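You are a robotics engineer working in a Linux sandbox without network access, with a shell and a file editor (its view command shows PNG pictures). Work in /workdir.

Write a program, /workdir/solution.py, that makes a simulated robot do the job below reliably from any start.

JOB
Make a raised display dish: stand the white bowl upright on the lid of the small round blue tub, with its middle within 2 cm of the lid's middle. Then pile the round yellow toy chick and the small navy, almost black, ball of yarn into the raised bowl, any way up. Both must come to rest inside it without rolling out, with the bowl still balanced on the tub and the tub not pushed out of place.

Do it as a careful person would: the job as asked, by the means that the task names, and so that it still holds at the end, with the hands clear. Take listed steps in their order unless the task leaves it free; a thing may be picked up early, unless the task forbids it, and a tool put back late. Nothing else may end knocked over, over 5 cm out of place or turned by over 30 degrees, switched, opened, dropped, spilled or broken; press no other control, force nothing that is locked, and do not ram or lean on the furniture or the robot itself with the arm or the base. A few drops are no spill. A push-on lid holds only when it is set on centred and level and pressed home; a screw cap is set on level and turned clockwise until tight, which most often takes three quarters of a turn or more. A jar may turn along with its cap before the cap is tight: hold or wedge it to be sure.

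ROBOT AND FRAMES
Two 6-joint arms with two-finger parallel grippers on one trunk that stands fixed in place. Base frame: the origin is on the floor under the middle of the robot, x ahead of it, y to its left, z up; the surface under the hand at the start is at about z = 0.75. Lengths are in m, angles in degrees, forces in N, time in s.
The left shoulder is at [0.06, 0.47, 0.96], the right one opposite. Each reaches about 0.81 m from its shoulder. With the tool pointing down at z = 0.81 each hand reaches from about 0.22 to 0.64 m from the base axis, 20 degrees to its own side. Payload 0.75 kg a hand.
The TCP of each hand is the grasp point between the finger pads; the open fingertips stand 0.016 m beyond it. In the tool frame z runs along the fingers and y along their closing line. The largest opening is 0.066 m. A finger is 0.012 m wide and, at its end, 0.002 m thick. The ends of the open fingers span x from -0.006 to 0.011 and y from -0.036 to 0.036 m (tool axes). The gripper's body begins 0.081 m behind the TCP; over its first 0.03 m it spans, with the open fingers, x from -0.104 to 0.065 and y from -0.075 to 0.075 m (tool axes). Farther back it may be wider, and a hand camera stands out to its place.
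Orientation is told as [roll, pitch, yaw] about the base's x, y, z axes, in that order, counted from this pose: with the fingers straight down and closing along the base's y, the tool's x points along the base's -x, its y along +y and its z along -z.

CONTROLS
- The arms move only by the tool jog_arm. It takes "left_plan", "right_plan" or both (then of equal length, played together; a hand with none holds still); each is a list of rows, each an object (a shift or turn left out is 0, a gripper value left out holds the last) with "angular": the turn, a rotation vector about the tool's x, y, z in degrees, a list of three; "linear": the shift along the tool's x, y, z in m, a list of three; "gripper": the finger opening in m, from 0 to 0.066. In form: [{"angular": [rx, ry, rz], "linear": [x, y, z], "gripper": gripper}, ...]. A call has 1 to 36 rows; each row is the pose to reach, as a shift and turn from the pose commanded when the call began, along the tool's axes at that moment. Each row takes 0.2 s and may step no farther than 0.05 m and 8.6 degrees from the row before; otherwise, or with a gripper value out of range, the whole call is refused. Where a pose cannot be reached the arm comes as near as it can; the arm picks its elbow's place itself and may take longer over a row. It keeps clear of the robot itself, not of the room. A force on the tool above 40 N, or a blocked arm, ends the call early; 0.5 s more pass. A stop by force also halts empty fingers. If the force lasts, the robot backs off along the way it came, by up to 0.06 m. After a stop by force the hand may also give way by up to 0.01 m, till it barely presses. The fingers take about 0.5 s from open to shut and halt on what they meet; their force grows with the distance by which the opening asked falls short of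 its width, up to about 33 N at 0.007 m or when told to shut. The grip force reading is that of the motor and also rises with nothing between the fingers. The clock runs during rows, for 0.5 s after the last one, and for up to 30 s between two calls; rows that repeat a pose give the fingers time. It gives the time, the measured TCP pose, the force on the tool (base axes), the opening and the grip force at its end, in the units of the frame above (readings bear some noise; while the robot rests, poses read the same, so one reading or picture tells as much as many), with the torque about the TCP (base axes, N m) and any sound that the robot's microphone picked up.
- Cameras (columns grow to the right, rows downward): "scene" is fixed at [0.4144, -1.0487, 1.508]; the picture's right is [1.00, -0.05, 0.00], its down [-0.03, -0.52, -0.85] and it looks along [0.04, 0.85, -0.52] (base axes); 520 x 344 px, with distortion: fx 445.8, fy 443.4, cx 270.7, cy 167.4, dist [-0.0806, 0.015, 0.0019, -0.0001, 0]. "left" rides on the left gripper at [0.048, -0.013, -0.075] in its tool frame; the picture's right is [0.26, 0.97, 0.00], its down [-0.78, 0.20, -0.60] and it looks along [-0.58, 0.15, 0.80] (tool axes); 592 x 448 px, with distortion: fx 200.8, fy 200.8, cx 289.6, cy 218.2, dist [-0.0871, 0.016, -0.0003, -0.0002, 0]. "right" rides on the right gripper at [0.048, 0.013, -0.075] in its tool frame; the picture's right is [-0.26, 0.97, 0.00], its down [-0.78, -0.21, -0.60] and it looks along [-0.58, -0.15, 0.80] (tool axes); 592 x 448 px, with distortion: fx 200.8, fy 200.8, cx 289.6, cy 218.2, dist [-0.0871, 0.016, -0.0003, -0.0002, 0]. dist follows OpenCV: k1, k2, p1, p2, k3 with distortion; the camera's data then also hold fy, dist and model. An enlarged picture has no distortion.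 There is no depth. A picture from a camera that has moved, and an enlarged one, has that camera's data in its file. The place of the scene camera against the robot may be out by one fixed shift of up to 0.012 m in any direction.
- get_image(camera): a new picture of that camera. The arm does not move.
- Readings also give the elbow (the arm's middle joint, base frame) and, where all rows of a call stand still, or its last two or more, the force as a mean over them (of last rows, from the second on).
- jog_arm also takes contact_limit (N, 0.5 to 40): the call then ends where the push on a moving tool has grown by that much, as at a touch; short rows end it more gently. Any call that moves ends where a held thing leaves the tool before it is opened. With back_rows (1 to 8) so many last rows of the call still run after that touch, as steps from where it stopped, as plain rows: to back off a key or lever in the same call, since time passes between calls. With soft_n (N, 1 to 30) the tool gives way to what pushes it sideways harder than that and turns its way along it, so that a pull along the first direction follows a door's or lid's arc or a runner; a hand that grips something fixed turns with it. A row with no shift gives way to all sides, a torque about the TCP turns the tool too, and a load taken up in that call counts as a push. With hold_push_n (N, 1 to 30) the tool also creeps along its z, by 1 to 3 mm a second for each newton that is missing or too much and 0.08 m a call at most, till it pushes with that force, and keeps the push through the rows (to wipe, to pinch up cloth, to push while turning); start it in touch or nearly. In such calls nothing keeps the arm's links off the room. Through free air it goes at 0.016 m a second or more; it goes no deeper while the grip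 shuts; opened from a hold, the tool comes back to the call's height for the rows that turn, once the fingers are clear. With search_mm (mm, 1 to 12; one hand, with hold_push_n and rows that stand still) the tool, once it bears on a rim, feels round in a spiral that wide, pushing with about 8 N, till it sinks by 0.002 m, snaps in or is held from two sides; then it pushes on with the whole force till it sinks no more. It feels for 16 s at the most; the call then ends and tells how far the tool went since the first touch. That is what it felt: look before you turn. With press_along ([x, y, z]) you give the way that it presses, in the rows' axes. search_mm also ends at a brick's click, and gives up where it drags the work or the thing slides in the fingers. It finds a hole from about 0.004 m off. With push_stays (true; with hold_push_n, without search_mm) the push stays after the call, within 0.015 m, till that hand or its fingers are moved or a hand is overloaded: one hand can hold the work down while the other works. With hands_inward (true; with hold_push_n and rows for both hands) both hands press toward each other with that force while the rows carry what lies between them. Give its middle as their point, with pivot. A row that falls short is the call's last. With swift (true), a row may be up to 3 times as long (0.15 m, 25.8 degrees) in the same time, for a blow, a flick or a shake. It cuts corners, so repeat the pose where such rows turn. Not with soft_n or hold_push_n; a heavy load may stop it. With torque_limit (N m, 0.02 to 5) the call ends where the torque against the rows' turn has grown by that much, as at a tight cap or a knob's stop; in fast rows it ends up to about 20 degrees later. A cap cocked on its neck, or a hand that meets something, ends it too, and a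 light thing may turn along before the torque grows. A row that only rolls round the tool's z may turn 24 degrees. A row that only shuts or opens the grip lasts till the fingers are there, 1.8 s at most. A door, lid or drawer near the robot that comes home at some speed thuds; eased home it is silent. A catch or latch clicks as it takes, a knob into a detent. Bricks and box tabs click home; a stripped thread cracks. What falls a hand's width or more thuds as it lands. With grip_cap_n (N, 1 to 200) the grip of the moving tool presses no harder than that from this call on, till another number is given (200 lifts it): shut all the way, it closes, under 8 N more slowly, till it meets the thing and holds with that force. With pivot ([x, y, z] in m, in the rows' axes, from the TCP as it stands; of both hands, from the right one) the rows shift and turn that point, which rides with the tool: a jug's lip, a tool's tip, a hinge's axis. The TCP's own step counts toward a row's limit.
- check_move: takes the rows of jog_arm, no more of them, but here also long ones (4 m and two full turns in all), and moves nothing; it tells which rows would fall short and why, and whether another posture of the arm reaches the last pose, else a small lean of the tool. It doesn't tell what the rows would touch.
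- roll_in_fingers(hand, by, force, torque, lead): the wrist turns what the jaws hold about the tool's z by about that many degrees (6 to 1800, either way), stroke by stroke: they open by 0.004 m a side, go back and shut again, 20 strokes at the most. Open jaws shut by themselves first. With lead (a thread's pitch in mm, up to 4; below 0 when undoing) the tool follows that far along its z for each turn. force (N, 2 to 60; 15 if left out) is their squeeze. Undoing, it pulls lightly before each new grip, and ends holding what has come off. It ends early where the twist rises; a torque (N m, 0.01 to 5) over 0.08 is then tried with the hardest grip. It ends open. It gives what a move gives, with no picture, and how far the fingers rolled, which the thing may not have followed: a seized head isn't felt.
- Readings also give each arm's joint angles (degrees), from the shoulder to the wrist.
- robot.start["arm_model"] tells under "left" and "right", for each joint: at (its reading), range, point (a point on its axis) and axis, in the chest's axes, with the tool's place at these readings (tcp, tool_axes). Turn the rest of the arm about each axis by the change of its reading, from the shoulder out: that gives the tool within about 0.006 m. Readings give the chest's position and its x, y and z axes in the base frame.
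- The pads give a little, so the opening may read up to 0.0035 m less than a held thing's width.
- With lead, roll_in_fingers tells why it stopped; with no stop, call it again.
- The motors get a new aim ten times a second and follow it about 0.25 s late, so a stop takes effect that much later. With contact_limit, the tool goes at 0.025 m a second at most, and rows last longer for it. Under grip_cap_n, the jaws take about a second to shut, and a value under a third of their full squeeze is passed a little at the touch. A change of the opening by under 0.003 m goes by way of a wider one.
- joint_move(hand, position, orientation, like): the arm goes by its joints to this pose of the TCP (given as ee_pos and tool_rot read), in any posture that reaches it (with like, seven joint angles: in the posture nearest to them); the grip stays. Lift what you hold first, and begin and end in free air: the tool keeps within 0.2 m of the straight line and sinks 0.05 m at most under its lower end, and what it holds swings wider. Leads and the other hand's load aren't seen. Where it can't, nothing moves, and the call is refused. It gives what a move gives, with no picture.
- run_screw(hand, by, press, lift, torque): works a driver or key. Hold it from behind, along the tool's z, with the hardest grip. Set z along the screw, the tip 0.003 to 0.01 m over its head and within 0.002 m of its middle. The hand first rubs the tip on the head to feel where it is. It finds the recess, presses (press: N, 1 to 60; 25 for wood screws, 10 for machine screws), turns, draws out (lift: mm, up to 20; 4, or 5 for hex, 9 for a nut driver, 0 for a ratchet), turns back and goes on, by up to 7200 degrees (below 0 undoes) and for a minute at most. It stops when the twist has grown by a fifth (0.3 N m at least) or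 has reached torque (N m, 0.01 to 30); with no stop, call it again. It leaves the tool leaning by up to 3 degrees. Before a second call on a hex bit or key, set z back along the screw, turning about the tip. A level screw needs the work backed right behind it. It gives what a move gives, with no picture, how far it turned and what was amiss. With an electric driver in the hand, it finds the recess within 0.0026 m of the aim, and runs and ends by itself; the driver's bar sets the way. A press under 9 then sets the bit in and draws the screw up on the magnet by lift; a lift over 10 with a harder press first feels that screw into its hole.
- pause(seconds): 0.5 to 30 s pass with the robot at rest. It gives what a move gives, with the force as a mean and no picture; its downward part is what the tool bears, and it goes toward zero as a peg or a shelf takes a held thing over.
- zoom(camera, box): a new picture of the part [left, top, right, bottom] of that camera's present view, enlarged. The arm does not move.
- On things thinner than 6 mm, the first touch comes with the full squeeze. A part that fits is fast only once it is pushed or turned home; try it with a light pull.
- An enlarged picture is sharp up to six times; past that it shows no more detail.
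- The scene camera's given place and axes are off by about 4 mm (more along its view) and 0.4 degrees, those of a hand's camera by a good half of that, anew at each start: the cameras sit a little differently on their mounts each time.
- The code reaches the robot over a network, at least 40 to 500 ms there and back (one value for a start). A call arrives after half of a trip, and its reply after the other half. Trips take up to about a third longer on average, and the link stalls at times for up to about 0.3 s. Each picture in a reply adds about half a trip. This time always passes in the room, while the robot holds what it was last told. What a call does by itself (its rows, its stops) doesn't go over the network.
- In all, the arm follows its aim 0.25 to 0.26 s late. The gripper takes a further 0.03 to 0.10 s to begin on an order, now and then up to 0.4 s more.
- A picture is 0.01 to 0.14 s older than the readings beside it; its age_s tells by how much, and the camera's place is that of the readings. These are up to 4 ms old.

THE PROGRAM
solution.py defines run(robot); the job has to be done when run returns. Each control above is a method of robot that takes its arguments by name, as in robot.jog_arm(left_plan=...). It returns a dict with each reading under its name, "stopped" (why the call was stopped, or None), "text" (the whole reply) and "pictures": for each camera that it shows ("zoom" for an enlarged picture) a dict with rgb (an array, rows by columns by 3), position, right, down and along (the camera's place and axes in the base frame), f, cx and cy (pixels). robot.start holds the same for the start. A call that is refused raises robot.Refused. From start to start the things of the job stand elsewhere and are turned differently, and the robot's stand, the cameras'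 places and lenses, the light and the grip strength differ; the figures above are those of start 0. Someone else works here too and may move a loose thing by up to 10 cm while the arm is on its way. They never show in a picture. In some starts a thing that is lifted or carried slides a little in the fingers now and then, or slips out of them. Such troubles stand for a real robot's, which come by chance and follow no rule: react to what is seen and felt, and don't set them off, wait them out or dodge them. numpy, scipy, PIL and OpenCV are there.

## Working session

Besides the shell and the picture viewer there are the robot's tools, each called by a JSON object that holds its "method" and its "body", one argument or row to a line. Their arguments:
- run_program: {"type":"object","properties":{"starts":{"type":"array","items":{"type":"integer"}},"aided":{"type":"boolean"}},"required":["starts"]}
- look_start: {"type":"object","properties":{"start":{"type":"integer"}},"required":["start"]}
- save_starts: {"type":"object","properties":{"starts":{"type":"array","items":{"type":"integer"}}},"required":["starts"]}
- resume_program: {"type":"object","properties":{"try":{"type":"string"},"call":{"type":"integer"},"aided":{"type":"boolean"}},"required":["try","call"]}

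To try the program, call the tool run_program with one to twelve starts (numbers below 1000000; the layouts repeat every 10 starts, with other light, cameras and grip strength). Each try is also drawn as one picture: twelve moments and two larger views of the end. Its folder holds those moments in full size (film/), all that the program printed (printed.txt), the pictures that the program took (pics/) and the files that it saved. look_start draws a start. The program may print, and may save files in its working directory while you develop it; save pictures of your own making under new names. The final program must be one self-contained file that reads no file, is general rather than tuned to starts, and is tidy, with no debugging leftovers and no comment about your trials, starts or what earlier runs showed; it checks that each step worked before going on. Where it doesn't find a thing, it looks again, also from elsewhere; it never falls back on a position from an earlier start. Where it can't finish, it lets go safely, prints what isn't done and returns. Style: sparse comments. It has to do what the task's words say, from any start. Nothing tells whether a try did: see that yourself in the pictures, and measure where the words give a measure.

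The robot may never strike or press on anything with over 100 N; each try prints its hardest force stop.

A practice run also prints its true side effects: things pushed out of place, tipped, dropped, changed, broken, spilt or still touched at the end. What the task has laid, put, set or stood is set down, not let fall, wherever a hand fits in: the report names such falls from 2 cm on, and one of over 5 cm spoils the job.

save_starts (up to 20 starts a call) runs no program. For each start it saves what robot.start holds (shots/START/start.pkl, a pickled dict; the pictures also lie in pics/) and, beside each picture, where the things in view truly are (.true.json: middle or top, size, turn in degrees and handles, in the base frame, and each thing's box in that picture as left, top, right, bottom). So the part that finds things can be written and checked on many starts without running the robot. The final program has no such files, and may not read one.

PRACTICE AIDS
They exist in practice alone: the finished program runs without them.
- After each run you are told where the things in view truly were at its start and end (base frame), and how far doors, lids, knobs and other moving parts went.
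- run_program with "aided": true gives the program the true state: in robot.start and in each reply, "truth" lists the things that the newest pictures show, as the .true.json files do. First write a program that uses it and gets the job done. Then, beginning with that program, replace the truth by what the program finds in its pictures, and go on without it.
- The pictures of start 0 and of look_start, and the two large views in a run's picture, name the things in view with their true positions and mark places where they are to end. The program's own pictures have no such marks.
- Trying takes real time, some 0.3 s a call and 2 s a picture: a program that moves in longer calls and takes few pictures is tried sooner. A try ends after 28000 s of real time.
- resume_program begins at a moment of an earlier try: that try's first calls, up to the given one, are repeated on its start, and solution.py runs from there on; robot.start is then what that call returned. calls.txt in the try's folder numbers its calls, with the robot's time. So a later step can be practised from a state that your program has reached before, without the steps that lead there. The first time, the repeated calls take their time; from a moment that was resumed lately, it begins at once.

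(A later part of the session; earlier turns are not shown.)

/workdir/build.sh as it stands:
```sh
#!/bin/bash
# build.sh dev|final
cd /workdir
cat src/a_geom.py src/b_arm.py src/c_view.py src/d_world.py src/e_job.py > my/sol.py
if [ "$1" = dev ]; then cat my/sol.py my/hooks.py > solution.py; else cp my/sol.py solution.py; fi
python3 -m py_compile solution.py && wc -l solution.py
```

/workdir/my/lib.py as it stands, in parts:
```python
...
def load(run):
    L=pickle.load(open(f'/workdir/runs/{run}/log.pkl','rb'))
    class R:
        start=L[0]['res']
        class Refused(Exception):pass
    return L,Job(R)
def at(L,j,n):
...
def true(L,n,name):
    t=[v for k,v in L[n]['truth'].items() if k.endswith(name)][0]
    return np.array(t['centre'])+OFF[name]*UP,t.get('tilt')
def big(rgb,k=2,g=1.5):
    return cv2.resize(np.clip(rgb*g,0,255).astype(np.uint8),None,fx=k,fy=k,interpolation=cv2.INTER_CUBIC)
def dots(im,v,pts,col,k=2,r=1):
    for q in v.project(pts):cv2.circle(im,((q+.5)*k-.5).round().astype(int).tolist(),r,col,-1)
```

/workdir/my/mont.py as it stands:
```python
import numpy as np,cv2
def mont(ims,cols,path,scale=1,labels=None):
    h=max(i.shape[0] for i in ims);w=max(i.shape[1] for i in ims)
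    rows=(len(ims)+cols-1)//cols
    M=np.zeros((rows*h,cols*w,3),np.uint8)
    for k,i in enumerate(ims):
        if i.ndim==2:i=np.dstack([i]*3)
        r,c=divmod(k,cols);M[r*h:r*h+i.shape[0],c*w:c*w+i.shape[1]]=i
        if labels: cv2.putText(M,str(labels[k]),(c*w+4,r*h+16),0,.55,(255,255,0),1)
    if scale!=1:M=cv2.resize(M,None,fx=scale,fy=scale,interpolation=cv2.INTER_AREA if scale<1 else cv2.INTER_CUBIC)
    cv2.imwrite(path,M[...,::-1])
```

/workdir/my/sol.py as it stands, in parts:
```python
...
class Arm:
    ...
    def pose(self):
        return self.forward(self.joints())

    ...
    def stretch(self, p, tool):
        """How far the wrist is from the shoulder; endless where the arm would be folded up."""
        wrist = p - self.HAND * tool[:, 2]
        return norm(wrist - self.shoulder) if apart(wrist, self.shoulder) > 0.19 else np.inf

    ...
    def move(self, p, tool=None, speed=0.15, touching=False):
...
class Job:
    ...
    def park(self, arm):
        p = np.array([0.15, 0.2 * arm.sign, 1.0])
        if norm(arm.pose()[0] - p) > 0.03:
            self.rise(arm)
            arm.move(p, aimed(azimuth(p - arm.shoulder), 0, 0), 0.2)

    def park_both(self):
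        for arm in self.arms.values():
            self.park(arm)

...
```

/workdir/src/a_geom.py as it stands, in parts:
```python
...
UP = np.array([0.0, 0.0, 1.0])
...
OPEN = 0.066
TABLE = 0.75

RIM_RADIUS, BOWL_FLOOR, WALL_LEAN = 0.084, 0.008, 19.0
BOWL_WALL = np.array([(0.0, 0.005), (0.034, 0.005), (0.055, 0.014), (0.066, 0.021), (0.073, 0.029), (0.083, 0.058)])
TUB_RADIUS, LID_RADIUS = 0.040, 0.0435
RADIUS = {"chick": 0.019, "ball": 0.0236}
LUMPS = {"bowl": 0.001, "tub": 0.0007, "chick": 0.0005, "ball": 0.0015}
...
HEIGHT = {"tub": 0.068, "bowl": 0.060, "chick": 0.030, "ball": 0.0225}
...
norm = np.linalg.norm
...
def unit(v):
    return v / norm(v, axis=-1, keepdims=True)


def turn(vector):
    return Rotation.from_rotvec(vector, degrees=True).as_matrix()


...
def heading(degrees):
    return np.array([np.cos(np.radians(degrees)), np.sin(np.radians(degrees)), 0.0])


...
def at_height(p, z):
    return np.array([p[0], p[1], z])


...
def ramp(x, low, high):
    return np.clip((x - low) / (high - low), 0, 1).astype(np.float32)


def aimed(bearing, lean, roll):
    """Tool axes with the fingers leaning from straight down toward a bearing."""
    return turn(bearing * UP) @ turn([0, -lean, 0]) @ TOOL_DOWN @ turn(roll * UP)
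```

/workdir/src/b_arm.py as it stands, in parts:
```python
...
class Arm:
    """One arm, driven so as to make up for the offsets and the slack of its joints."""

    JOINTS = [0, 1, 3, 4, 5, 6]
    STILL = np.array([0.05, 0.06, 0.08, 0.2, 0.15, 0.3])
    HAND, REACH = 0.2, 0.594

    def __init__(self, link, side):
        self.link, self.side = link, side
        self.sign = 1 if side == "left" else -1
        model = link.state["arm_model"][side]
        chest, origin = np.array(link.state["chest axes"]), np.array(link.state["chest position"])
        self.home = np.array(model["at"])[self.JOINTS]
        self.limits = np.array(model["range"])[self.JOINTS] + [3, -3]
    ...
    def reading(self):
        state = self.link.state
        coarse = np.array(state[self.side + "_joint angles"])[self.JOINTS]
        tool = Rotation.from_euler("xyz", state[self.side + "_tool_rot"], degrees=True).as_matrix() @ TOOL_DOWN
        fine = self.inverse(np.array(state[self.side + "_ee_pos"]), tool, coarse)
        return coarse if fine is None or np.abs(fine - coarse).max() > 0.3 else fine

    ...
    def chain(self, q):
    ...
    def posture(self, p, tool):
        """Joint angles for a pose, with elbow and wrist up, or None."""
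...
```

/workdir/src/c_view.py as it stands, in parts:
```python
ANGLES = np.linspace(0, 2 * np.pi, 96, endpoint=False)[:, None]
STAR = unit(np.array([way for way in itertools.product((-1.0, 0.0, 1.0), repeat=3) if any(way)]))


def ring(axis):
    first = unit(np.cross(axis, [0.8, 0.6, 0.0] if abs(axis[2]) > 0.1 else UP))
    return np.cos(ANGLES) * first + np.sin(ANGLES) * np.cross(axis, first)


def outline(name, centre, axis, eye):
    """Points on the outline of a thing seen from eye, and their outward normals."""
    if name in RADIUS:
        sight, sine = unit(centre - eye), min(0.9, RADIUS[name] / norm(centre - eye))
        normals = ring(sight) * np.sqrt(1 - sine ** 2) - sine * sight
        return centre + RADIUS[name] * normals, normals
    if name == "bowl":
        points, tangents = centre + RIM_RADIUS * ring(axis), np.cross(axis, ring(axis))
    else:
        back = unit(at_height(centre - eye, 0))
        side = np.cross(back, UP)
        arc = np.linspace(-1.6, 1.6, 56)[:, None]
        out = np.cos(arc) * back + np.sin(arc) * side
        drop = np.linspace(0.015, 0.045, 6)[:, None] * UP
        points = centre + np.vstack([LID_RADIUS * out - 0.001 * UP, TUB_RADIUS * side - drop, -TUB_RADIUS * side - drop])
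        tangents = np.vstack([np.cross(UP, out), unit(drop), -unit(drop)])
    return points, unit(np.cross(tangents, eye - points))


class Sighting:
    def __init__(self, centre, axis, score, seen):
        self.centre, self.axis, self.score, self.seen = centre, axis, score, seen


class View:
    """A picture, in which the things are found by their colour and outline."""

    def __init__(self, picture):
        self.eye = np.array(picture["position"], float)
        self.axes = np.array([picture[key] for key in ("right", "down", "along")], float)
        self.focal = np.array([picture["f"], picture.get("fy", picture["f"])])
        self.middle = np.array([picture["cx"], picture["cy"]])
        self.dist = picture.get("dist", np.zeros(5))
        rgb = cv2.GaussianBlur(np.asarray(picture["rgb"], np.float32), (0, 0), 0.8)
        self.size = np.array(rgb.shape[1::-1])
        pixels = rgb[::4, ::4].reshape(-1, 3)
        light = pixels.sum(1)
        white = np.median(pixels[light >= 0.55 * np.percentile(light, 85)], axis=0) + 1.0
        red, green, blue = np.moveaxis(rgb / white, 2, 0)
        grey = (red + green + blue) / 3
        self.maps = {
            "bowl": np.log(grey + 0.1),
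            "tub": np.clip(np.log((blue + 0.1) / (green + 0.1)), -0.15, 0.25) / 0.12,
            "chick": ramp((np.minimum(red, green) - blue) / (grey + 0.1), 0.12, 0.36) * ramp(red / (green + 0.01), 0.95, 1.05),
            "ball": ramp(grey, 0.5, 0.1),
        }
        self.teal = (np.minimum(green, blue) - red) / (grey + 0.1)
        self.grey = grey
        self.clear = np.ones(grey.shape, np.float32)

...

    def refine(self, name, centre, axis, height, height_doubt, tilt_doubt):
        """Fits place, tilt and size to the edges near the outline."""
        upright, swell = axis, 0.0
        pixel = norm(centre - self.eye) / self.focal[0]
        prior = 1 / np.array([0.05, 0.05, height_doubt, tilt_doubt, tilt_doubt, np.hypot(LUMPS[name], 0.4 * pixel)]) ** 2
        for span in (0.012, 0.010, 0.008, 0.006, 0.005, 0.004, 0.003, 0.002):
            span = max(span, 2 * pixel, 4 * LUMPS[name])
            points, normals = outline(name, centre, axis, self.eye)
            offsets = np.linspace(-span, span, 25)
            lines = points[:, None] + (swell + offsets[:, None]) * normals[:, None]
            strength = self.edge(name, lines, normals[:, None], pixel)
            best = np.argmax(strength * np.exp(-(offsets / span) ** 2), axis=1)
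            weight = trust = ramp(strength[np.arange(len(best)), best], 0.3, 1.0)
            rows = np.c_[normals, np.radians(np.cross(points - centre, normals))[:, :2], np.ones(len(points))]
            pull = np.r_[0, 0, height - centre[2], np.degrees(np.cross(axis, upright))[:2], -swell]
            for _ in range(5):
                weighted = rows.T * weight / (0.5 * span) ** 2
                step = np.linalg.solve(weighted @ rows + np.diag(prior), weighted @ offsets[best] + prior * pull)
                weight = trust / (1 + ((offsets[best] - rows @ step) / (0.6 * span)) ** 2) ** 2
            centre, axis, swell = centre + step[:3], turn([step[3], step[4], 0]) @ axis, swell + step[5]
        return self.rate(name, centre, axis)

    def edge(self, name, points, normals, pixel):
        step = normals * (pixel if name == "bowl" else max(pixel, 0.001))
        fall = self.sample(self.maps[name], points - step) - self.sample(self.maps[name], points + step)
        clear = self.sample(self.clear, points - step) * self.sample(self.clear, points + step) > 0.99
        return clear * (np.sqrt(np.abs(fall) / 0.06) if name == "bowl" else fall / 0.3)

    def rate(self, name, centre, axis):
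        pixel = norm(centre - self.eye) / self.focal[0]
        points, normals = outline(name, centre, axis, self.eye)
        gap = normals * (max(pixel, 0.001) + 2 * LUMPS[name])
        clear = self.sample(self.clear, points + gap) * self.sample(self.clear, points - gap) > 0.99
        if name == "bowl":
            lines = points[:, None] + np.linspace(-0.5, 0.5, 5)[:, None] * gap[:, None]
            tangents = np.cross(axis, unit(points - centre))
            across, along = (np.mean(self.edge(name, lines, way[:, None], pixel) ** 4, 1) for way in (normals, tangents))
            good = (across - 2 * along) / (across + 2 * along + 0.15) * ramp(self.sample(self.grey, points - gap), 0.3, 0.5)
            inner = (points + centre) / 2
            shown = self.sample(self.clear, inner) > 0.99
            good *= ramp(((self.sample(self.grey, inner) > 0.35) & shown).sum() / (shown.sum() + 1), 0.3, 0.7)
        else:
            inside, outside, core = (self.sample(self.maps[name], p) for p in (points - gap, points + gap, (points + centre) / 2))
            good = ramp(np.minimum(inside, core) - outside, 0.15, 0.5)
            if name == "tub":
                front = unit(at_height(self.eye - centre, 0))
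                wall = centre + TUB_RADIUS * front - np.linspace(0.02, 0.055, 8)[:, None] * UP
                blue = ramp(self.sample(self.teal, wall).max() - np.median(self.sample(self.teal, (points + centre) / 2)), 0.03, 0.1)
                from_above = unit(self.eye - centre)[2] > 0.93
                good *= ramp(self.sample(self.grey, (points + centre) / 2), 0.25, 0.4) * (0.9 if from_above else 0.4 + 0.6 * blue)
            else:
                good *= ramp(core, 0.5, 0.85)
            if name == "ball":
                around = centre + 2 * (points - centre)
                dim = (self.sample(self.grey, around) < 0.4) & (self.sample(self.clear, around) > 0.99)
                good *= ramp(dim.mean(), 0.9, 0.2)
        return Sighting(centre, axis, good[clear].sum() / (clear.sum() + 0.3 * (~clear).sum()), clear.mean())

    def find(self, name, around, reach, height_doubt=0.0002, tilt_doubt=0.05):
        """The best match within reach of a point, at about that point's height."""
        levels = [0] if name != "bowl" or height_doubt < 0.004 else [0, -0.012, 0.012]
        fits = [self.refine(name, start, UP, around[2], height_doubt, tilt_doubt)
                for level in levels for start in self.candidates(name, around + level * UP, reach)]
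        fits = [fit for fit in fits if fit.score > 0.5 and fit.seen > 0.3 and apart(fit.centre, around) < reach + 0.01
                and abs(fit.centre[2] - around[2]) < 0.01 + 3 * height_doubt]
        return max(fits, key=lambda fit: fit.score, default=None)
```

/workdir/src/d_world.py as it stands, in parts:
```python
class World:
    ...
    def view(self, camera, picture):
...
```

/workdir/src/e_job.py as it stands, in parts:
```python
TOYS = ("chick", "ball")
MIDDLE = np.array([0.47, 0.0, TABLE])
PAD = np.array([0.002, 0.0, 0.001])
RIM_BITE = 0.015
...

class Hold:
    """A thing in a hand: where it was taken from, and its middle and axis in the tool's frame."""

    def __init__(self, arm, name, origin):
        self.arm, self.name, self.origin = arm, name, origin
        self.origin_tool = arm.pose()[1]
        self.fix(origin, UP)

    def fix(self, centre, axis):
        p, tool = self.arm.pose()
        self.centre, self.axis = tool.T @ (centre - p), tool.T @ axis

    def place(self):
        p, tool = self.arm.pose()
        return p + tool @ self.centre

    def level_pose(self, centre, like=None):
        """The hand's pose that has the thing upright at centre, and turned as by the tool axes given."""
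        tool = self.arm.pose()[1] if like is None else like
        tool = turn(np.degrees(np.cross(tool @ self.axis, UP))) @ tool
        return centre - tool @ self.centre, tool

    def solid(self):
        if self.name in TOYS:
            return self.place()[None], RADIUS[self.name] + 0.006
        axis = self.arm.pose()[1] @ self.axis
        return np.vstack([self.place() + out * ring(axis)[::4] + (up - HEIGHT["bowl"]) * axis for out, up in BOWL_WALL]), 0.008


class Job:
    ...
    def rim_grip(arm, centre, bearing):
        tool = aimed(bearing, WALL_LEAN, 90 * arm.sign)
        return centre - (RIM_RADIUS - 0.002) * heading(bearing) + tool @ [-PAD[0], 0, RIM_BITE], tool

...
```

View /workdir/my/v1.png

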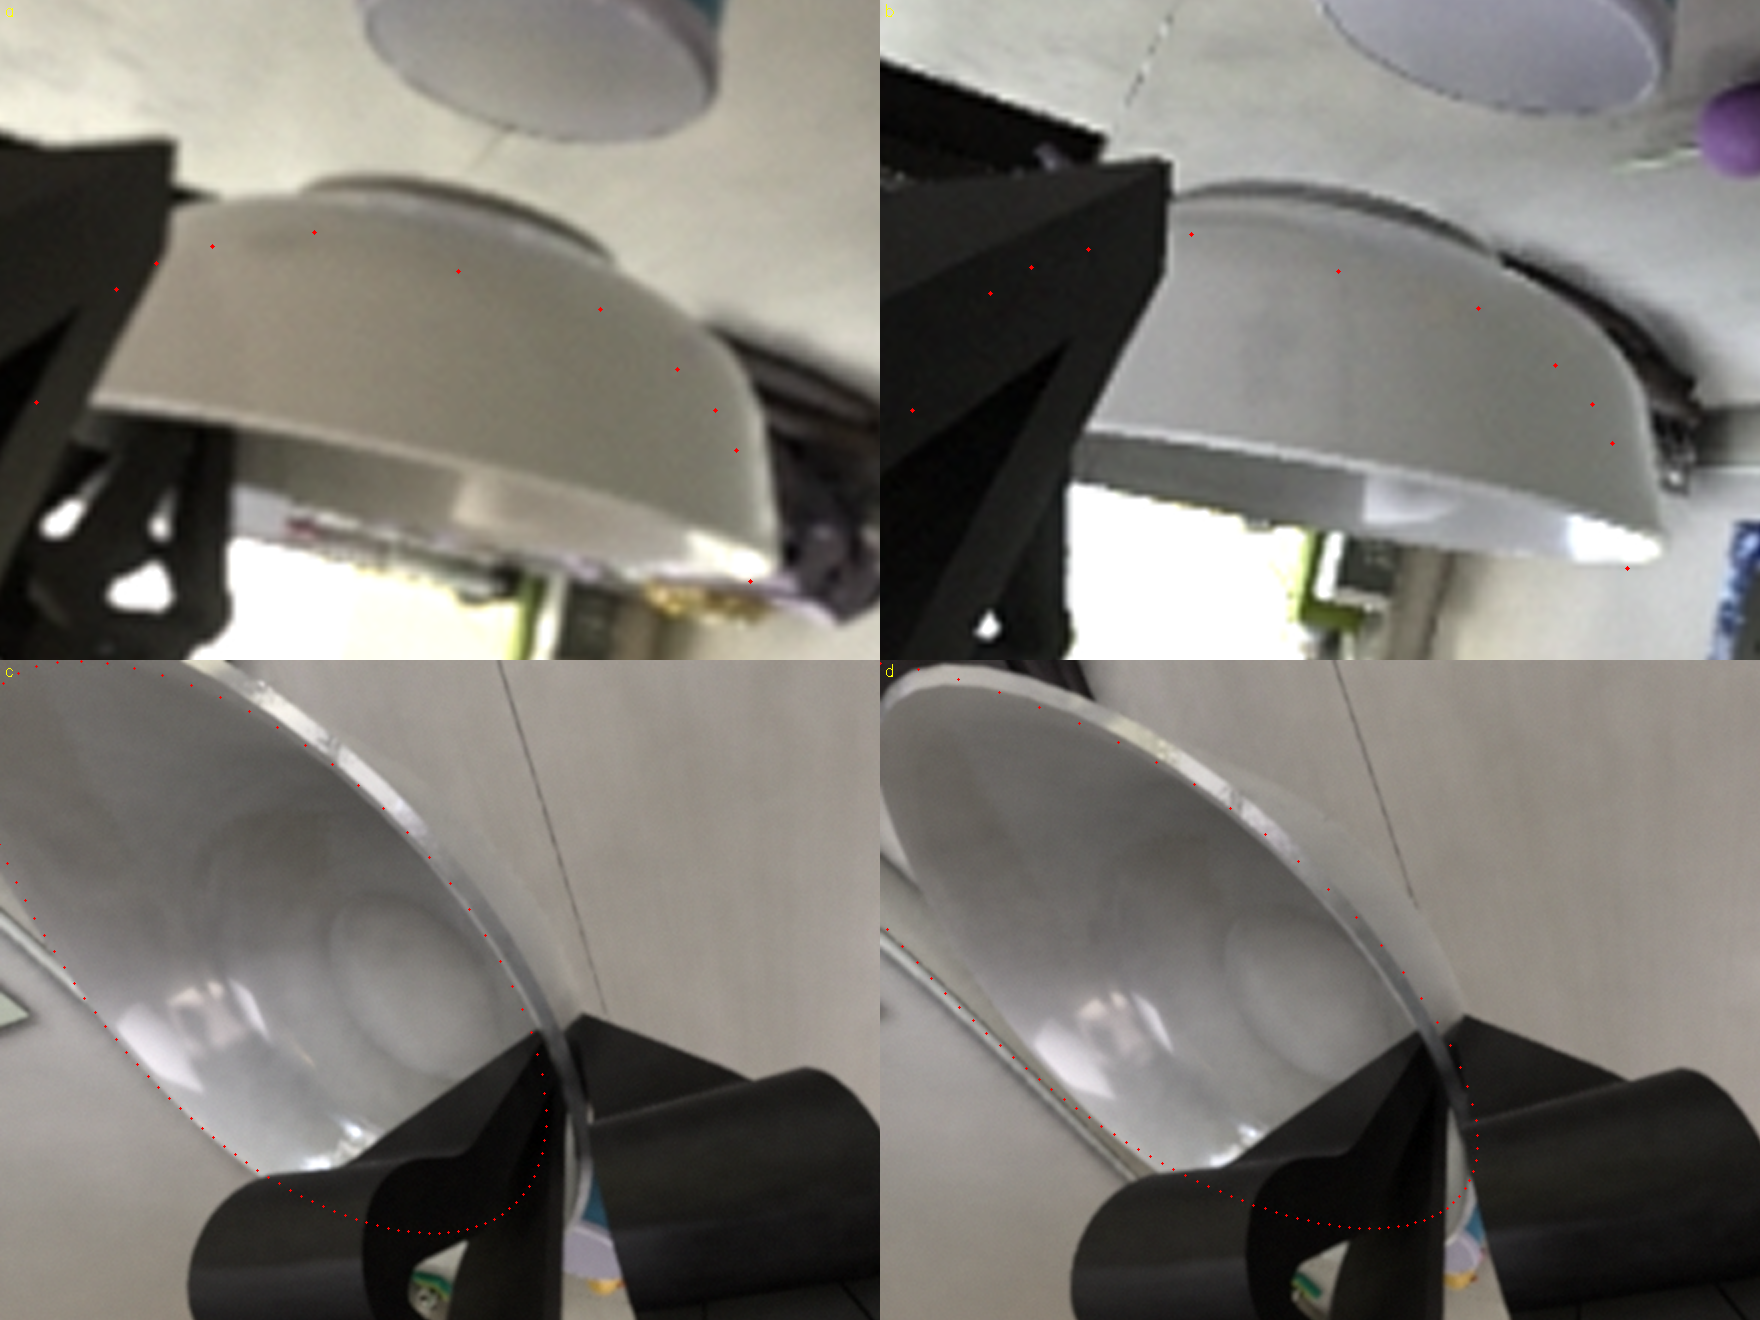

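```bash
cd /workdir && python3 - <<'E'
import sys;sys.path.insert(0,'/workdir/my')
from lib import *
rows=[]
for run in ('007_start6','008_start6','008_start0','008_start3'):
    L,j=load(run);T=[]
    for e in L[1:]:
        if e['name']!='jog_arm':continue
        s='left' if 'left_plan' in e['kw'] else 'right';a=j.arms[s];j.link.state=e['state']
        q=a.reading();p,tool,pts,ax=a.chain(q)
        J=np.vstack([np.cross(ax,p-pts).T,ax.T]);F=np.array(e['state'][s+'_ft_force']);M=np.array(e['state'][s+'_moment'])
        tau=J.T@np.r_[F,M];T.append(tau)
        rows.append((norm(p-.2*tool[:,2]-a.shoulder),q[4],norm(F),q[2]))
    with np.printoptions(precision=2):print(run,np.percentile(T,[3,97],axis=0))
rows=np.array(rows)
for lo,hi in zip([0,.35,.45,.5,.52,.54,.56,.57,.58,.59],[.35,.45,.5,.52,.54,.56,.57,.58,.59,.62]):
    r=rows[(rows[:,0]>=lo)&(rows[:,0]<hi)]
    if len(r):print(lo,hi,len(r),'max F %.0f'%r[:,2].max(),'min j4 %.0f'%r[:,1].min())
a=j.arms['left']
print(a.limits.T)
for st in (.5,.54,.56,.57,.58,.585,.59,.595):
  for lean in (30,):
    tool=aimed(-45,lean,0);w=a.shoulder+0.06*UP+np.sqrt(st**2-.06**2)*heading(-45);p=w+.2*tool[:,2];q=a.posture(p,tool)
    p,tool,pts,ax=a.chain(q);J=np.vstack([np.cross(ax,p-pts).T,ax.T]);G=np.linalg.inv(J.T)[:3]
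    print(st,q,norm(G,axis=0))
E
grep -n "stopped in row 5" -A3 runs/008_start3/calls.txt | head; sed -n 1,12p runs/008_start3/calls.txt | cut -c1-200
```

```text
007_start6 [[-0.59 -2.26 -4.39 -0.4  -3.28 -0.1 ]
 [ 0.89  5.    4.84  0.31  2.9   0.08]]
008_start6 [[-0.63 -2.5  -4.21 -0.86 -2.99 -0.09]
 [ 2.13  5.27  5.64  0.62  3.14  0.09]]
008_start0 [[-0.66 -2.9  -4.46 -0.74 -3.43 -0.09]
 [ 1.66  5.43  8.36  0.69  5.77  0.09]]
008_start3 [[-1.03 -2.42 -3.61 -0.59 -1.94 -0.06]
 [ 0.64  6.    8.67  0.49  6.84  0.1 ]]
0 0.35 8 max F 14 min j4 26
0.35 0.45 248 max F 19 min j4 29
0.45 0.5 36 max F 23 min j4 31
0.5 0.52 1 max F 20 min j4 56
0.52 0.54 2 max F 22 min j4 70
0.56 0.57 7 max F 34 min j4 65
0.57 0.58 9 max F 32 min j4 59
0.58 0.59 2 max F 35 min j4 60
0.59 0.62 8 max F 37 min j4 59
[[-172. -101.    5. -172. -102. -172.]
 [ 172.   67.  175.  172.  123.  172.]]
0.5 [45.  37.9 80.  -0.  32.2 -0. ] [2.  3.5 5.8 1.9 3.6 3.3]
0.54 [45.  45.8 65.1 -0.  39.2 -0. ] [1.9 4.  7.3 1.5 4.1 2.8]
0.56 [45.  50.5 56.  -0.  43.6 -0. ] [1.8 4.6 8.7 1.3 4.7 2.5]
0.57 [45.  53.2 50.8 -0.  46.1 -0. ] [1.8 5.1 9.8 1.2 5.2 2.4]
0.58 [45.  56.3 44.7 -0.  49.1 -0. ] [ 1.7  5.9 11.5  1.1  6.   2.3]
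0.585 [45.  58.  41.3 -0.  50.7 -0.1] [ 1.7  6.5 12.7  1.1  6.7  2.2]
0.59 [45.  60.  37.4 -0.  52.7 -0.1] [ 1.7  7.4 14.6  1.1  7.6  2.1]
0.595 [45.  62.3 32.8 -0.  54.9 -0.1] [ 1.7  8.9 17.6  1.   9.1  2.1]
1 7.5 s jog_arm
2 9.1 s jog_arm
3 9.3 s get_image
4 11.1 s jog_arm
5 15.9 s jog_arm
6 19.9 s jog_arm
7 20.1 s get_image
8 25.9 s jog_arm
9 27.5 s jog_arm
10 27.7 s get_image
11 29.5 s jog_arm
12 34.2 s jog_arm
```

```bash
cd /workdir && cat my/sol.py > solution.py && cat >> solution.py <<'E'


def run(robot):
    j=Job(robot);j.park_both()
    for side in ('left','right'):
        a=j.arms[side];b=-55*a.sign
        tool=aimed(b,35,0)
        def P(st):return a.shoulder+0.15*UP+np.sqrt(st**2-.15**2)*heading(b)+.2*tool[:,2]
        a.move(P(.5),tool)
        for speed in (0.04,0.15):
            out=[]
            for st in (.53,.55,.56,.57,.58,.59,.57,.55,.5) if speed<.1 else (.56,.5,.575,.5,.59,.5):
                try:a.move(P(st),tool,speed);s=''
                except Setback as e:s='STOP'
                out.append('%.3f:%.0f%s'%(a.stretch(*a.pose()),norm(j.link.state[side+'_ft_force']),s))
            print(side,speed,*out)
        j.park(a)
E
```

```text
(no output)
```

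{"method": "run_program", "body": {
  "starts": [0,3,4,6,9,12],
  "aided": true
}}

```text
start 0: the program ran to its end; ended at 78 s after 36 calls; force stops 0; side effects: none; picture: runs/009_start0/film.png
truly, at the start (base frame, m): white bowl middle [0.53, -0.232, 0.781], turned 18.0 degrees; blue tub lid middle [0.557, 0.015, 0.814], turned -146.0 degrees; yellow toy chick middle [0.579, 0.126, 0.774], turned -124.0 degrees; navy yarn ball middle [0.441, 0.164, 0.772], turned -75.0 degrees; blue tub middle [0.557, 0.015, 0.78], turned -146.0 degrees; purple toy tulip middle [0.69, -0.108, 0.767], turned -86.0 degrees
truly, at the end (base frame, m): white bowl middle [0.53, -0.232, 0.781], turned 18.0 degrees; blue tub lid middle [0.557, 0.015, 0.814], turned -146.0 degrees; yellow toy chick middle [0.579, 0.126, 0.774], turned -124.0 degrees; navy yarn ball middle [0.441, 0.164, 0.772], turned -75.0 degrees
left 0.04 0.530:20 0.549:21 0.559:24 0.570:29 0.581:31 0.590:33 0.572:33 0.549:29 0.499:21
left 0.15 0.557:26 0.500:22 0.576:30 0.500:22 0.591:34 0.500:19
right 0.04 0.531:23 0.550:25 0.560:27 0.570:28 0.580:32 0.590:34 0.571:33 0.550:29 0.499:22
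right 0.15 0.558:28 0.500:23 0.576:31 0.500:22 0.590:35 0.500:22

start 3: the program ran to its end; ended at 85 s after 37 calls; force stops 0; side effects: none; picture: runs/009_start3/film.png
truly, at the start (base frame, m): white bowl middle [0.353, -0.207, 0.781], turned 81.0 degrees; blue tub lid middle [0.36, 0.005, 0.814], turned -12.0 degrees; yellow toy chick middle [0.507, 0.243, 0.774], turned -162.0 degrees; navy yarn ball middle [0.395, 0.156, 0.772], turned -32.0 degrees; blue tub middle [0.36, 0.005, 0.78], turned -12.0 degrees; purple toy tulip middle [0.69, -0.003, 0.767], turned -86.0 degrees
truly, at the end (base frame, m): white bowl middle [0.353, -0.207, 0.781], turned 81.0 degrees; blue tub lid middle [0.36, 0.005, 0.814], turned -12.0 degrees; yellow toy chick middle [0.507, 0.243, 0.774], turned -162.0 degrees; navy yarn ball middle [0.395, 0.156, 0.772], turned -32.0 degrees; blue tub middle [0.36, 0.005, 0.78], turned -12.0 degrees
truly, parts that move: trolley castor turns from 0 (shut) to 360 (open) degrees: 0 at the start, 0 to 0 on the way, 0 at the end; trolley wheel turns from 0 (shut) to 360 (open) degrees: 0 at the start, 0 to 0 on the way, 0 at the end
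left 0.04 0.531:23 0.548:24 0.561:29 0.571:31 0.579:33 0.591:36 0.570:35 0.551:29 0.500:24
left 0.15 0.559:28 0.499:23 0.575:32 0.501:24 0.591:37 0.499:24
right 0.04 0.531:23 0.550:26 0.561:27 0.570:30 0.580:32 0.590:35 0.571:34 0.551:30 0.498:23
right 0.15 0.559:26 0.500:24 0.576:30 0.500:24 0.589:35 0.500:23

start 4: the program ran to its end; ended at 84 s after 36 calls; force stops 0; side effects: none; picture: runs/009_start4/film.png
truly, at the start (base frame, m): white bowl middle [0.394, -0.25, 0.781], turned -110.0 degrees; blue tub lid middle [0.44, -0.013, 0.814], turned -88.0 degrees; yellow toy chick middle [0.413, 0.316, 0.774], turned 16.0 degrees; navy yarn ball middle [0.306, 0.229, 0.772], turned 123.0 degrees; blue tub middle [0.44, -0.013, 0.78], turned -88.0 degrees; purple toy tulip middle [0.541, 0.001, 0.767], turned -86.0 degrees
truly, at the end (base frame, m): white bowl middle [0.394, -0.25, 0.781], turned -110.0 degrees; blue tub lid middle [0.44, -0.013, 0.814], turned -88.0 degrees; yellow toy chick middle [0.413, 0.316, 0.774], turned 16.0 degrees; navy yarn ball middle [0.306, 0.229, 0.772], turned 123.0 degrees; blue tub middle [0.44, -0.013, 0.78], turned -88.0 degrees
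left 0.04 0.531:23 0.549:11 0.560:29 0.570:31 0.579:34 0.590:36 0.572:35 0.551:29 0.499:23
left 0.15 0.562:29 0.500:24 0.574:32 0.500:24 0.591:37 0.499:24
right 0.04 0.529:23 0.551:25 0.560:27 0.570:29 0.581:31 0.590:35 0.570:33 0.551:29 0.500:22
right 0.15 0.558:27 0.499:23 0.577:31 0.498:22 0.592:35 0.502:24

start 6: the program ran to its end; ended at 86 s after 36 calls; force stops 0; side effects: none; picture: runs/009_start6/film.png
truly, at the start (base frame, m): white bowl middle [0.498, -0.197, 0.781], turned -144.0 degrees; blue tub lid middle [0.463, 0.009, 0.814], turned -122.0 degrees; yellow toy chick middle [0.46, 0.306, 0.774], turned 140.0 degrees; navy yarn ball middle [0.32, 0.057, 0.772], turned 42.0 degrees; blue tub middle [0.463, 0.009, 0.78], turned -122.0 degrees; purple toy tulip middle [0.629, 0.001, 0.767], turned -86.0 degrees
truly, at the end (base frame, m): white bowl middle [0.498, -0.197, 0.781], turned -144.0 degrees; blue tub lid middle [0.463, 0.009, 0.814], turned -122.0 degrees; yellow toy chick middle [0.46, 0.306, 0.774], turned 140.0 degrees; navy yarn ball middle [0.32, 0.057, 0.772], turned 42.0 degrees; blue tub middle [0.463, 0.009, 0.78], turned -122.0 degrees
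left 0.04 0.531:21 0.552:23 0.559:25 0.571:26 0.580:29 0.590:32 0.571:30 0.550:27 0.499:17
left 0.15 0.558:24 0.500:21 0.576:15 0.499:21 0.591:31 0.500:21
right 0.04 0.531:22 0.550:23 0.560:25 0.569:27 0.580:29 0.590:32 0.571:31 0.550:26 0.498:21
right 0.15 0.559:25 0.500:21 0.575:28 0.499:22 0.592:32 0.500:21

start 9: the program ran to its end; ended at 86 s after 36 calls; force stops 0; side effects: none; picture: runs/009_start9/film.png
truly, at the start (base frame, m): white bowl middle [0.538, -0.232, 0.781], turned -14.0 degrees; blue tub lid middle [0.566, -0.049, 0.814], turned 151.0 degrees; yellow toy chick middle [0.443, 0.114, 0.774], turned -142.0 degrees; navy yarn ball middle [0.384, 0.055, 0.772], turned -135.0 degrees; blue tub middle [0.566, -0.049, 0.78], turned 151.0 degrees; top white drawer unit drawer middle [0.519, -0.17, 0.639], slid to 0.0 (shut 0.0, open 0.475)
truly, at the end (base frame, m): white bowl middle [0.538, -0.232, 0.781], turned -14.0 degrees; blue tub lid middle [0.566, -0.049, 0.814], turned 151.0 degrees; yellow toy chick middle [0.443, 0.114, 0.774], turned -142.0 degrees; navy yarn ball middle [0.384, 0.055, 0.772], turned -135.0 degrees
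truly, parts that move: top white drawer unit drawer slides from 0 (shut) to 475 (open) mm: 0 at the start, 0 to 0 on the way, 0 at the end; second white drawer unit drawer slides from 0 (shut) to 475 (open) mm: -0 at the start, -0 to -0 on the way, -0 at the end
left 0.04 0.531:21 0.551:4 0.559:24 0.570:26 0.580:29 0.590:32 0.572:33 0.550:28 0.500:21
left 0.15 0.560:25 0.499:21 0.576:28 0.498:23 0.590:31 0.500:22
right 0.04 0.529:20 0.551:21 0.560:25 0.570:27 0.580:29 0.589:31 0.571:32 0.550:27 0.501:21
right 0.15 0.562:25 0.500:22 0.575:28 0.500:22 0.590:31 0.499:21

start 12: the program ran to its end; ended at 82 s after 36 calls; force stops 0; side effects: none; picture: runs/009_start12/film.png
truly, at the start (base frame, m): white bowl middle [0.55, -0.274, 0.781], turned -178.0 degrees; blue tub lid middle [0.583, 0.005, 0.814], turned -21.0 degrees; yellow toy chick middle [0.64, 0.189, 0.774], turned 16.0 degrees; navy yarn ball middle [0.456, 0.065, 0.772], turned -127.0 degrees; blue tub middle [0.583, 0.005, 0.78], turned -21.0 degrees
truly, at the end (base frame, m): white bowl middle [0.55, -0.274, 0.781], turned -178.0 degrees; blue tub lid middle [0.583, 0.005, 0.814], turned -21.0 degrees; yellow toy chick middle [0.64, 0.189, 0.774], turned 16.0 degrees; navy yarn ball middle [0.456, 0.065, 0.772], turned -127.0 degrees
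truly, parts that move: trolley castor turns from 0 (shut) to 360 (open) degrees: 0 at the start, 0 to 0 on the way, 0 at the end; trolley wheel turns from 0 (shut) to 360 (open) degrees: 0 at the start, 0 to 0 on the way, 0 at the end
left 0.04 0.530:21 0.551:23 0.559:18 0.570:27 0.580:29 0.590:30 0.571:33 0.550:28 0.499:22
left 0.15 0.560:22 0.499:22 0.575:28 0.500:22 0.590:31 0.500:22
right 0.04 0.532:21 0.550:23 0.560:25 0.570:26 0.580:28 0.589:30 0.571:31 0.549:27 0.501:21
right 0.15 0.560:24 0.500:21 0.575:27 0.499:20 0.590:30 0.501:21
```

```bash
cd /workdir && python3 - <<'E'
def sub(f,*pairs):
    s=open(f).read()
    for a,b in pairs:
        assert s.count(a)==1,(f,a,s.count(a))
        s=s.replace(a,b)
    open(f,'w').write(s)
open('my/ed.py','w').write('''def sub(f,*pairs):
    f='/workdir/'+f
    s=open(f).read()
    for a,b in pairs:
        assert s.count(a)==1,(f,a,s.count(a))
        s=s.replace(a,b)
    open(f,'w').write(s)
def between(f,a,b,new):
    f='/workdir/'+f
    s=open(f).read();i=s.index(a);k=s.index(b,i+1) if b else len(s)
    open(f,'w').write(s[:i]+new+s[k:])
''')
import sys;sys.path.insert(0,'my')
from ed import *
sub('src/a_geom.py',('0.084, 0.008, 19.0','0.082, 0.008, 19.0'),('(0.073, 0.029), (0.083, 0.058)])','''(0.073, 0.029), (0.082, 0.058)])
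# The outside of the bowl: radius, height, and how far the surface faces down.
BOWL_SKIN = np.array([(0.036, 0.0, 90), (0.036, 0.0, 60), (0.057, 0.013, 58), (0.067, 0.0195, 50), (0.072, 0.0245, 38),
                      (0.075, 0.030, 22), (0.083, 0.055, 18)])'''))
sub('src/b_arm.py',('0.2, 0.594','0.2, 0.58'))
between('src/c_view.py','def outline','class Sighting','''def outline(name, centre, axis, eye):
    """Points on the outline of a thing seen from eye, their normals, and the half widths of its edges."""
    if name in RADIUS:
        sight, sine = unit(centre - eye), min(0.9, RADIUS[name] / norm(centre - eye))
        normals = ring(sight) * np.sqrt(1 - sine ** 2) - sine * sight
        return centre + RADIUS[name] * normals, normals, 0 * normals
    if name == "tub":
        back = unit(at_height(centre - eye, 0))
        side = np.cross(back, UP)
        arc = np.linspace(-1.6, 1.6, 48)[:, None]
        out = np.cos(arc) * back + np.sin(arc) * side
        drop = np.linspace(0.015, 0.045, 6)[:, None] * UP
        points = centre + np.vstack([LID_RADIUS * out - 0.001 * UP, TUB_RADIUS * side - drop, -TUB_RADIUS * side - drop])
        tangents = np.vstack([np.cross(UP, out), unit(drop), -unit(drop)])
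        return points, unit(np.cross(tangents, eye - points)), 0 * points
    out = ring(axis)
    rim = centre + RIM_RADIUS * out
    rim_normals = unit(np.cross(np.cross(axis, out), eye - rim))
    radius, height, dip = SKIN_STEPS.T[..., None, None]
    skin = centre + radius * out + (height - HEIGHT[name]) * axis
    normals = np.cos(np.radians(dip)) * out - np.sin(np.radians(dip)) * axis
    grazed = np.abs((normals * unit(eye - skin)).sum(-1)) < 0.03
    widths = 0.002 * rim_normals * np.abs((rim_normals * out).sum(1, keepdims=True))
    return np.vstack([rim, skin[grazed]]), np.vstack([rim_normals, normals[grazed]]), np.vstack([widths, 0 * skin[grazed]])


def standing(height_doubt, tilt_doubt, doubt=0.05):
    """Covariance of the place and tilt of an upright thing."""
    return np.diag([doubt, doubt, height_doubt, tilt_doubt, tilt_doubt]) ** 2


''')
sub('src/c_view.py',('''if any(way)]))
''','''if any(way)]))
SKIN_STEPS = np.vstack([np.linspace(low, high, count, endpoint=False)
                        for low, high, count in zip(BOWL_SKIN, BOWL_SKIN[1:], (8, 0, 3, 3, 4, 6))])
'''),
('''        pixels = rgb[::4, ::4].reshape(-1, 3)
        light = pixels.sum(1)
''','''        column, row = (part[::4, ::4] for part in np.meshgrid(*map(np.arange, self.size)))
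        rays = np.dstack([(np.dstack([column, row]) - self.middle) / self.focal, np.ones(row.shape)]) @ self.axes
        ground = self.eye + rays * (TABLE - self.eye[2]) / np.minimum(rays[..., 2:], -0.01)
        on_table = np.all(np.abs(ground - MIDDLE) < [0.27, 0.5, 0.001], axis=-1)
        pixels = rgb[row, column][on_table if on_table.mean() > 0.03 else row >= 0]
        light = pixels.sum(1)
'''))
between('src/c_view.py','    def refine','    def edge','''    def refine(self, name, centre, axis, doubt, expected):
        """Fits place, tilt and size to the edges near the outline."""
        upright, swell = axis, 0.0
        pixel = norm(centre - self.eye) / self.focal[0]
        prior = np.eye(6) / (LUMPS[name] ** 2 + (0.4 * pixel) ** 2)
        prior[:5, :5] = np.linalg.inv(doubt)
        for span in (0.012, 0.010, 0.008, 0.006, 0.005, 0.004, 0.003, 0.002):
            span = max(min(span, 12 * pixel), 2 * pixel, 4 * LUMPS[name])
            points, normals, widths = outline(name, centre, axis, self.eye)
            offsets = np.linspace(-span, span, 25)
            lines = points[:, None] + (swell + offsets[:, None]) * normals[:, None]
            strength = np.mean([self.edge(name, lines + side * widths[:, None], normals[:, None], pixel)
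                                for side in ((-1, 1) if widths.any() else (0,))], axis=0)
            best = np.argmax(strength * np.exp(-(offsets / span) ** 2), axis=1)
            weight = trust = ramp(strength[np.arange(len(best)), best], 0.3, 1.0)
            rows = np.c_[normals, np.radians(np.cross(points - centre, normals))[:, :2], np.ones(len(points))]
            pull = np.r_[expected - centre, np.degrees(np.cross(axis, upright))[:2], -swell]
            for _ in range(5):
                weighted = rows.T * weight / (0.7 * span) ** 2
                step = np.linalg.solve(weighted @ rows + prior, weighted @ offsets[best] + prior @ pull)
                weight = trust / (1 + ((offsets[best] - rows @ step) / (0.6 * span)) ** 2) ** 2
            centre, axis, swell = centre + step[:3], turn([step[3], step[4], 0]) @ axis, swell + step[5]
        return self.rate(name, centre, axis)

''')
sub('src/c_view.py',('''        points, normals = outline(name, centre, axis, self.eye)
        gap''','''        points, normals, widths = outline(name, centre, axis, self.eye)
        gap'''),
('''np.linspace(-0.5, 0.5, 5)[:, None] * gap[:, None]
            tangents = np.cross(axis, unit(points - centre))''','''np.linspace(-1, 1, 7)[:, None] * (0.35 * gap + widths)[:, None]
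            tangents = unit(np.cross(normals, points - self.eye))
            # Square to the edge as the picture shows it, which is skewed toward its corners.
            normals = normals - tangents * self.skew(points, normals, tangents)'''.split('\n            # Square')[0]),
('''        fits = [self.refine(name, start, UP, around[2], height_doubt, tilt_doubt)
''','''        fits = [self.refine(name, start, UP, standing(height_doubt, tilt_doubt), at_height(start, around[2]))
'''))
sub('src/e_job.py',('MIDDLE = np.array([0.47, 0.0, TABLE])\n',''))
sub('src/a_geom.py',('TABLE = 0.75\n','TABLE = 0.75\nMIDDLE = np.array([0.47, 0.0, TABLE])\n'))
between('src/e_job.py','class Hold','    def place','''class Hold:
    """A thing in a hand: where it was taken from, and its middle and axis in the tool's frame."""

    def __init__(self, arm, name, origin, p, tool):
        self.arm, self.name, self.origin, self.origin_tool = arm, name, origin, tool
        self.centre, self.axis = self.as_gripped = tool.T @ (origin - p), tool.T @ UP

    def measure(self, view):
        """Finds how far the thing has slid and swung between the pads; tells whether it is seen."""
        p, tool = self.arm.pose()
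        fits = []
        for slide, swing in itertools.product(np.arange(0, 0.026, 0.005), (0,) if self.name in TOYS else (0, -8, 8, -18, 18, -30, 30)):
            centre, axis = (tool @ turn([0, swing, 0]) @ part for part in self.as_gripped)
            centre = centre + slide * tool[:, 2]
            spins = np.array([0.7 * tool[:, 0], (4.0 if swing else 1.0) * tool[:, 1], 2.5 * axis])
            shifts = np.diag([0.004 if self.name in TOYS else 0.001, 0.001, 0.004]) @ tool.T
            play = np.block([[shifts, np.zeros((3, 2))], [np.radians(np.cross(spins, centre)), spins[:, :2]]])
            fit = view.refine(self.name, p + centre, axis, play.T @ play, p + centre)
            fits.append((fit.score - (0.05 if swing else 0), fit))
        score, fit = max(fits, key=lambda option: option[0])
        if score > 0.3:
            self.centre, self.axis = tool.T @ (fit.centre - p), tool.T @ fit.axis
        return score > 0.3

''')
sub('src/e_job.py',('(RIM_RADIUS - 0.002) * heading','RIM_RADIUS * heading'))
E
./build.sh dev && cat > my/h1.py <<'E'
import sys;sys.path.insert(0,'/workdir/my')
from lib import *
ims=[];names=[]
for run in sys.argv[1:]:
    L,j=load(run)
    for n in [i for i,e in enumerate(L) if 'hold' in e and e['hold'][0]=='bowl']:
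        v,rgb=at(L,j,n);arm=j.arms[v.camera]
        h=Hold(arm,'bowl',np.zeros(3),*j.rim_grip(arm,np.zeros(3),0));t=time.time();ok=h.measure(v);t=time.time()-t
        p,T=arm.pose();s=v.rate('bowl',h.place(),T@h.axis);c,tilt=true(L,n,'bowl')
        print(run,n,ok,'%.2f'%s.score,h.centre*1000,np.degrees(np.arcsin(h.axis[:2])),'tilt',np.degrees((T@h.axis)[:2]),tilt,'err',(h.place()-c)*1000,'%.1fs'%t)
        im=big(rgb,1,1.5);dots(im,v,outline('bowl',h.place(),T@h.axis,v.eye)[0],(255,0,0),1);ims.append(im[:330,:400] if arm.side=='right' else im[:330,-400:]);names.append(str(n))
mont(ims[:25],5,'/workdir/my/v1.png',0.9,names)
E
python3 my/h1.py 008_start0 008_start6 008_start3
```

```text
1172 solution.py
008_start0 17 True 0.43 [  4.7 -77.6  11. ] [ -0.1 -18.3] tilt [-0.5  0.3] 1 err [-1.  4. -1.] 0.7s
008_start0 24 True 0.44 [  4.6 -77.2  10.6] [ -0.1 -18.7] tilt [4.8 1.7] 5 err [ 1.2  3.8 -0.8] 0.7s
008_start0 51 True 0.47 [  4.9 -77.6  14. ] [ -0.1 -18.8] tilt [0.5 0.6] 2 err [ 2.7 -0.3 -0.9] 0.8s
008_start0 58 True 0.59 [  4.4 -77.4  15.1] [ -0.3 -19. ] tilt [ 3.9 -2.6] 6 err [ 4.3 -1.9 -2.5] 0.8s
008_start0 60 True 0.61 [  4.4 -77.2  14. ] [ -0.  -19.2] tilt [0.3 0.1] 1 err [ 1.3 -0.3 -1. ] 0.8s
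008_start0 85 True 0.47 [  4.7 -77.9  15.9] [ -0.4 -18.8] tilt [0.8 0.8] 2 err [ 3.  -1.5 -1.9] 0.9s
008_start0 91 True 0.62 [  4.4 -77.7  16.9] [ -0.4 -19. ] tilt [ 2.  -7.5] 8 err [ 4.6 -5.5 -2.8] 0.8s
008_start0 116 True 0.48 [  4.8 -77.5  14.3] [ -0.2 -18.9] tilt [0.1 0.4] 1 err [ 3.6  0.  -1. ] 0.8s
008_start0 123 True 0.62 [  5.  -77.8  15.6] [ -0.5 -18.9] tilt [ 1.9 -3.7] 5 err [ 4.6 -3.  -2.7] 0.8s
008_start0 150 True 0.46 [  4.1 -78.1  14.2] [ -0.4 -18.7] tilt [-0.   0.1] 1 err [ 5.5 -0.4 -0.9] 0.8s
008_start0 156 True 0.59 [  3.5 -77.6  14. ] [ -0.4 -19.1] tilt [ 0.5 -4.7] 5 err [ 4.1 -3.7 -0.9] 0.8s
008_start0 181 True 0.45 [  3.3 -78.2  12.9] [ -0.4 -18.5] tilt [-0.3  0.4] 1 err [ 6.  -0.4 -1.6] 0.8s
008_start0 187 True 0.61 [  3.2 -77.8  12.7] [ -0.4 -19. ] tilt [ 0.9 -4.9] 6 err [ 5.2 -2.7 -1. ] 0.8s
008_start0 213 True 0.46 [  2.4 -77.7  11. ] [ -0.2 -19.1] tilt [0.4 0.1] 2 err [ 4.9 -0.2  1. ] 0.8s
008_start6 21 True 0.66 [  0.6 -78.4  16.8] [ -0.5 -18.3] tilt [-0.4  0.4] 2 err [ 4.7  6.3 -2.7] 0.8s
008_start6 27 True 0.69 [  0.9 -76.6  25. ] [  0.2 -19.6] tilt [ 0.7 -0.7] 1 err [ 2.3  5.2 -0.1] 0.8s
008_start6 52 True 0.67 [  2.4 -77.5  14.4] [ -0.  -18.8] tilt [0.6 0.3] 2 err [ 4.9  3.6 -1.9] 0.8s
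008_start6 75 True 0.62 [  1.  -78.4  17.3] [ -0.5 -18.4] tilt [-0.2  0.3] 2 err [ 7.8  3.9 -2.9] 0.8s
008_start6 81 True 0.71 [  1.5 -76.8  26.8] [ -0.2 -19.5] tilt [-0.3 -0.8] 1 err [ 6.4  3.5 -1.1] 0.8s
008_start6 107 True 0.66 [  2.2 -77.3  22.5] [  0.1 -18.9] tilt [ 0.6 -0.2] 2 err [ 7.7  4.5 -1.3] 0.8s
008_start6 114 True 0.72 [  2.7 -76.2  27.1] [  0.5 -19.7] tilt [-0.7 -0.7] 0 err [ 6.7  4.7 -0.3] 0.8s
008_start6 139 True 0.64 [  3.5 -77.5  15. ] [ -0.3 -18.9] tilt [0.4 0.2] 2 err [ 6.9  4.4 -0.4] 0.8s
008_start6 145 True 0.69 [  3.7 -76.9  15.4] [ -0.2 -19.4] tilt [-0.1 -0.5] 1 err [ 6.6  4.9 -1.2] 0.8s
008_start6 170 True 0.56 [  4.6 -77.   13.7] [ -0.1 -19. ] tilt [0.1 0.5] 1 err [ 6.7  6.1 -0.3] 0.8s
008_start3 29 True 0.56 [-2.7 78.3 18. ] [-0.7 18.5] tilt [-0.5 -0.3] 3 err [ 2.2 -3.8 -3.1] 0.8s
```

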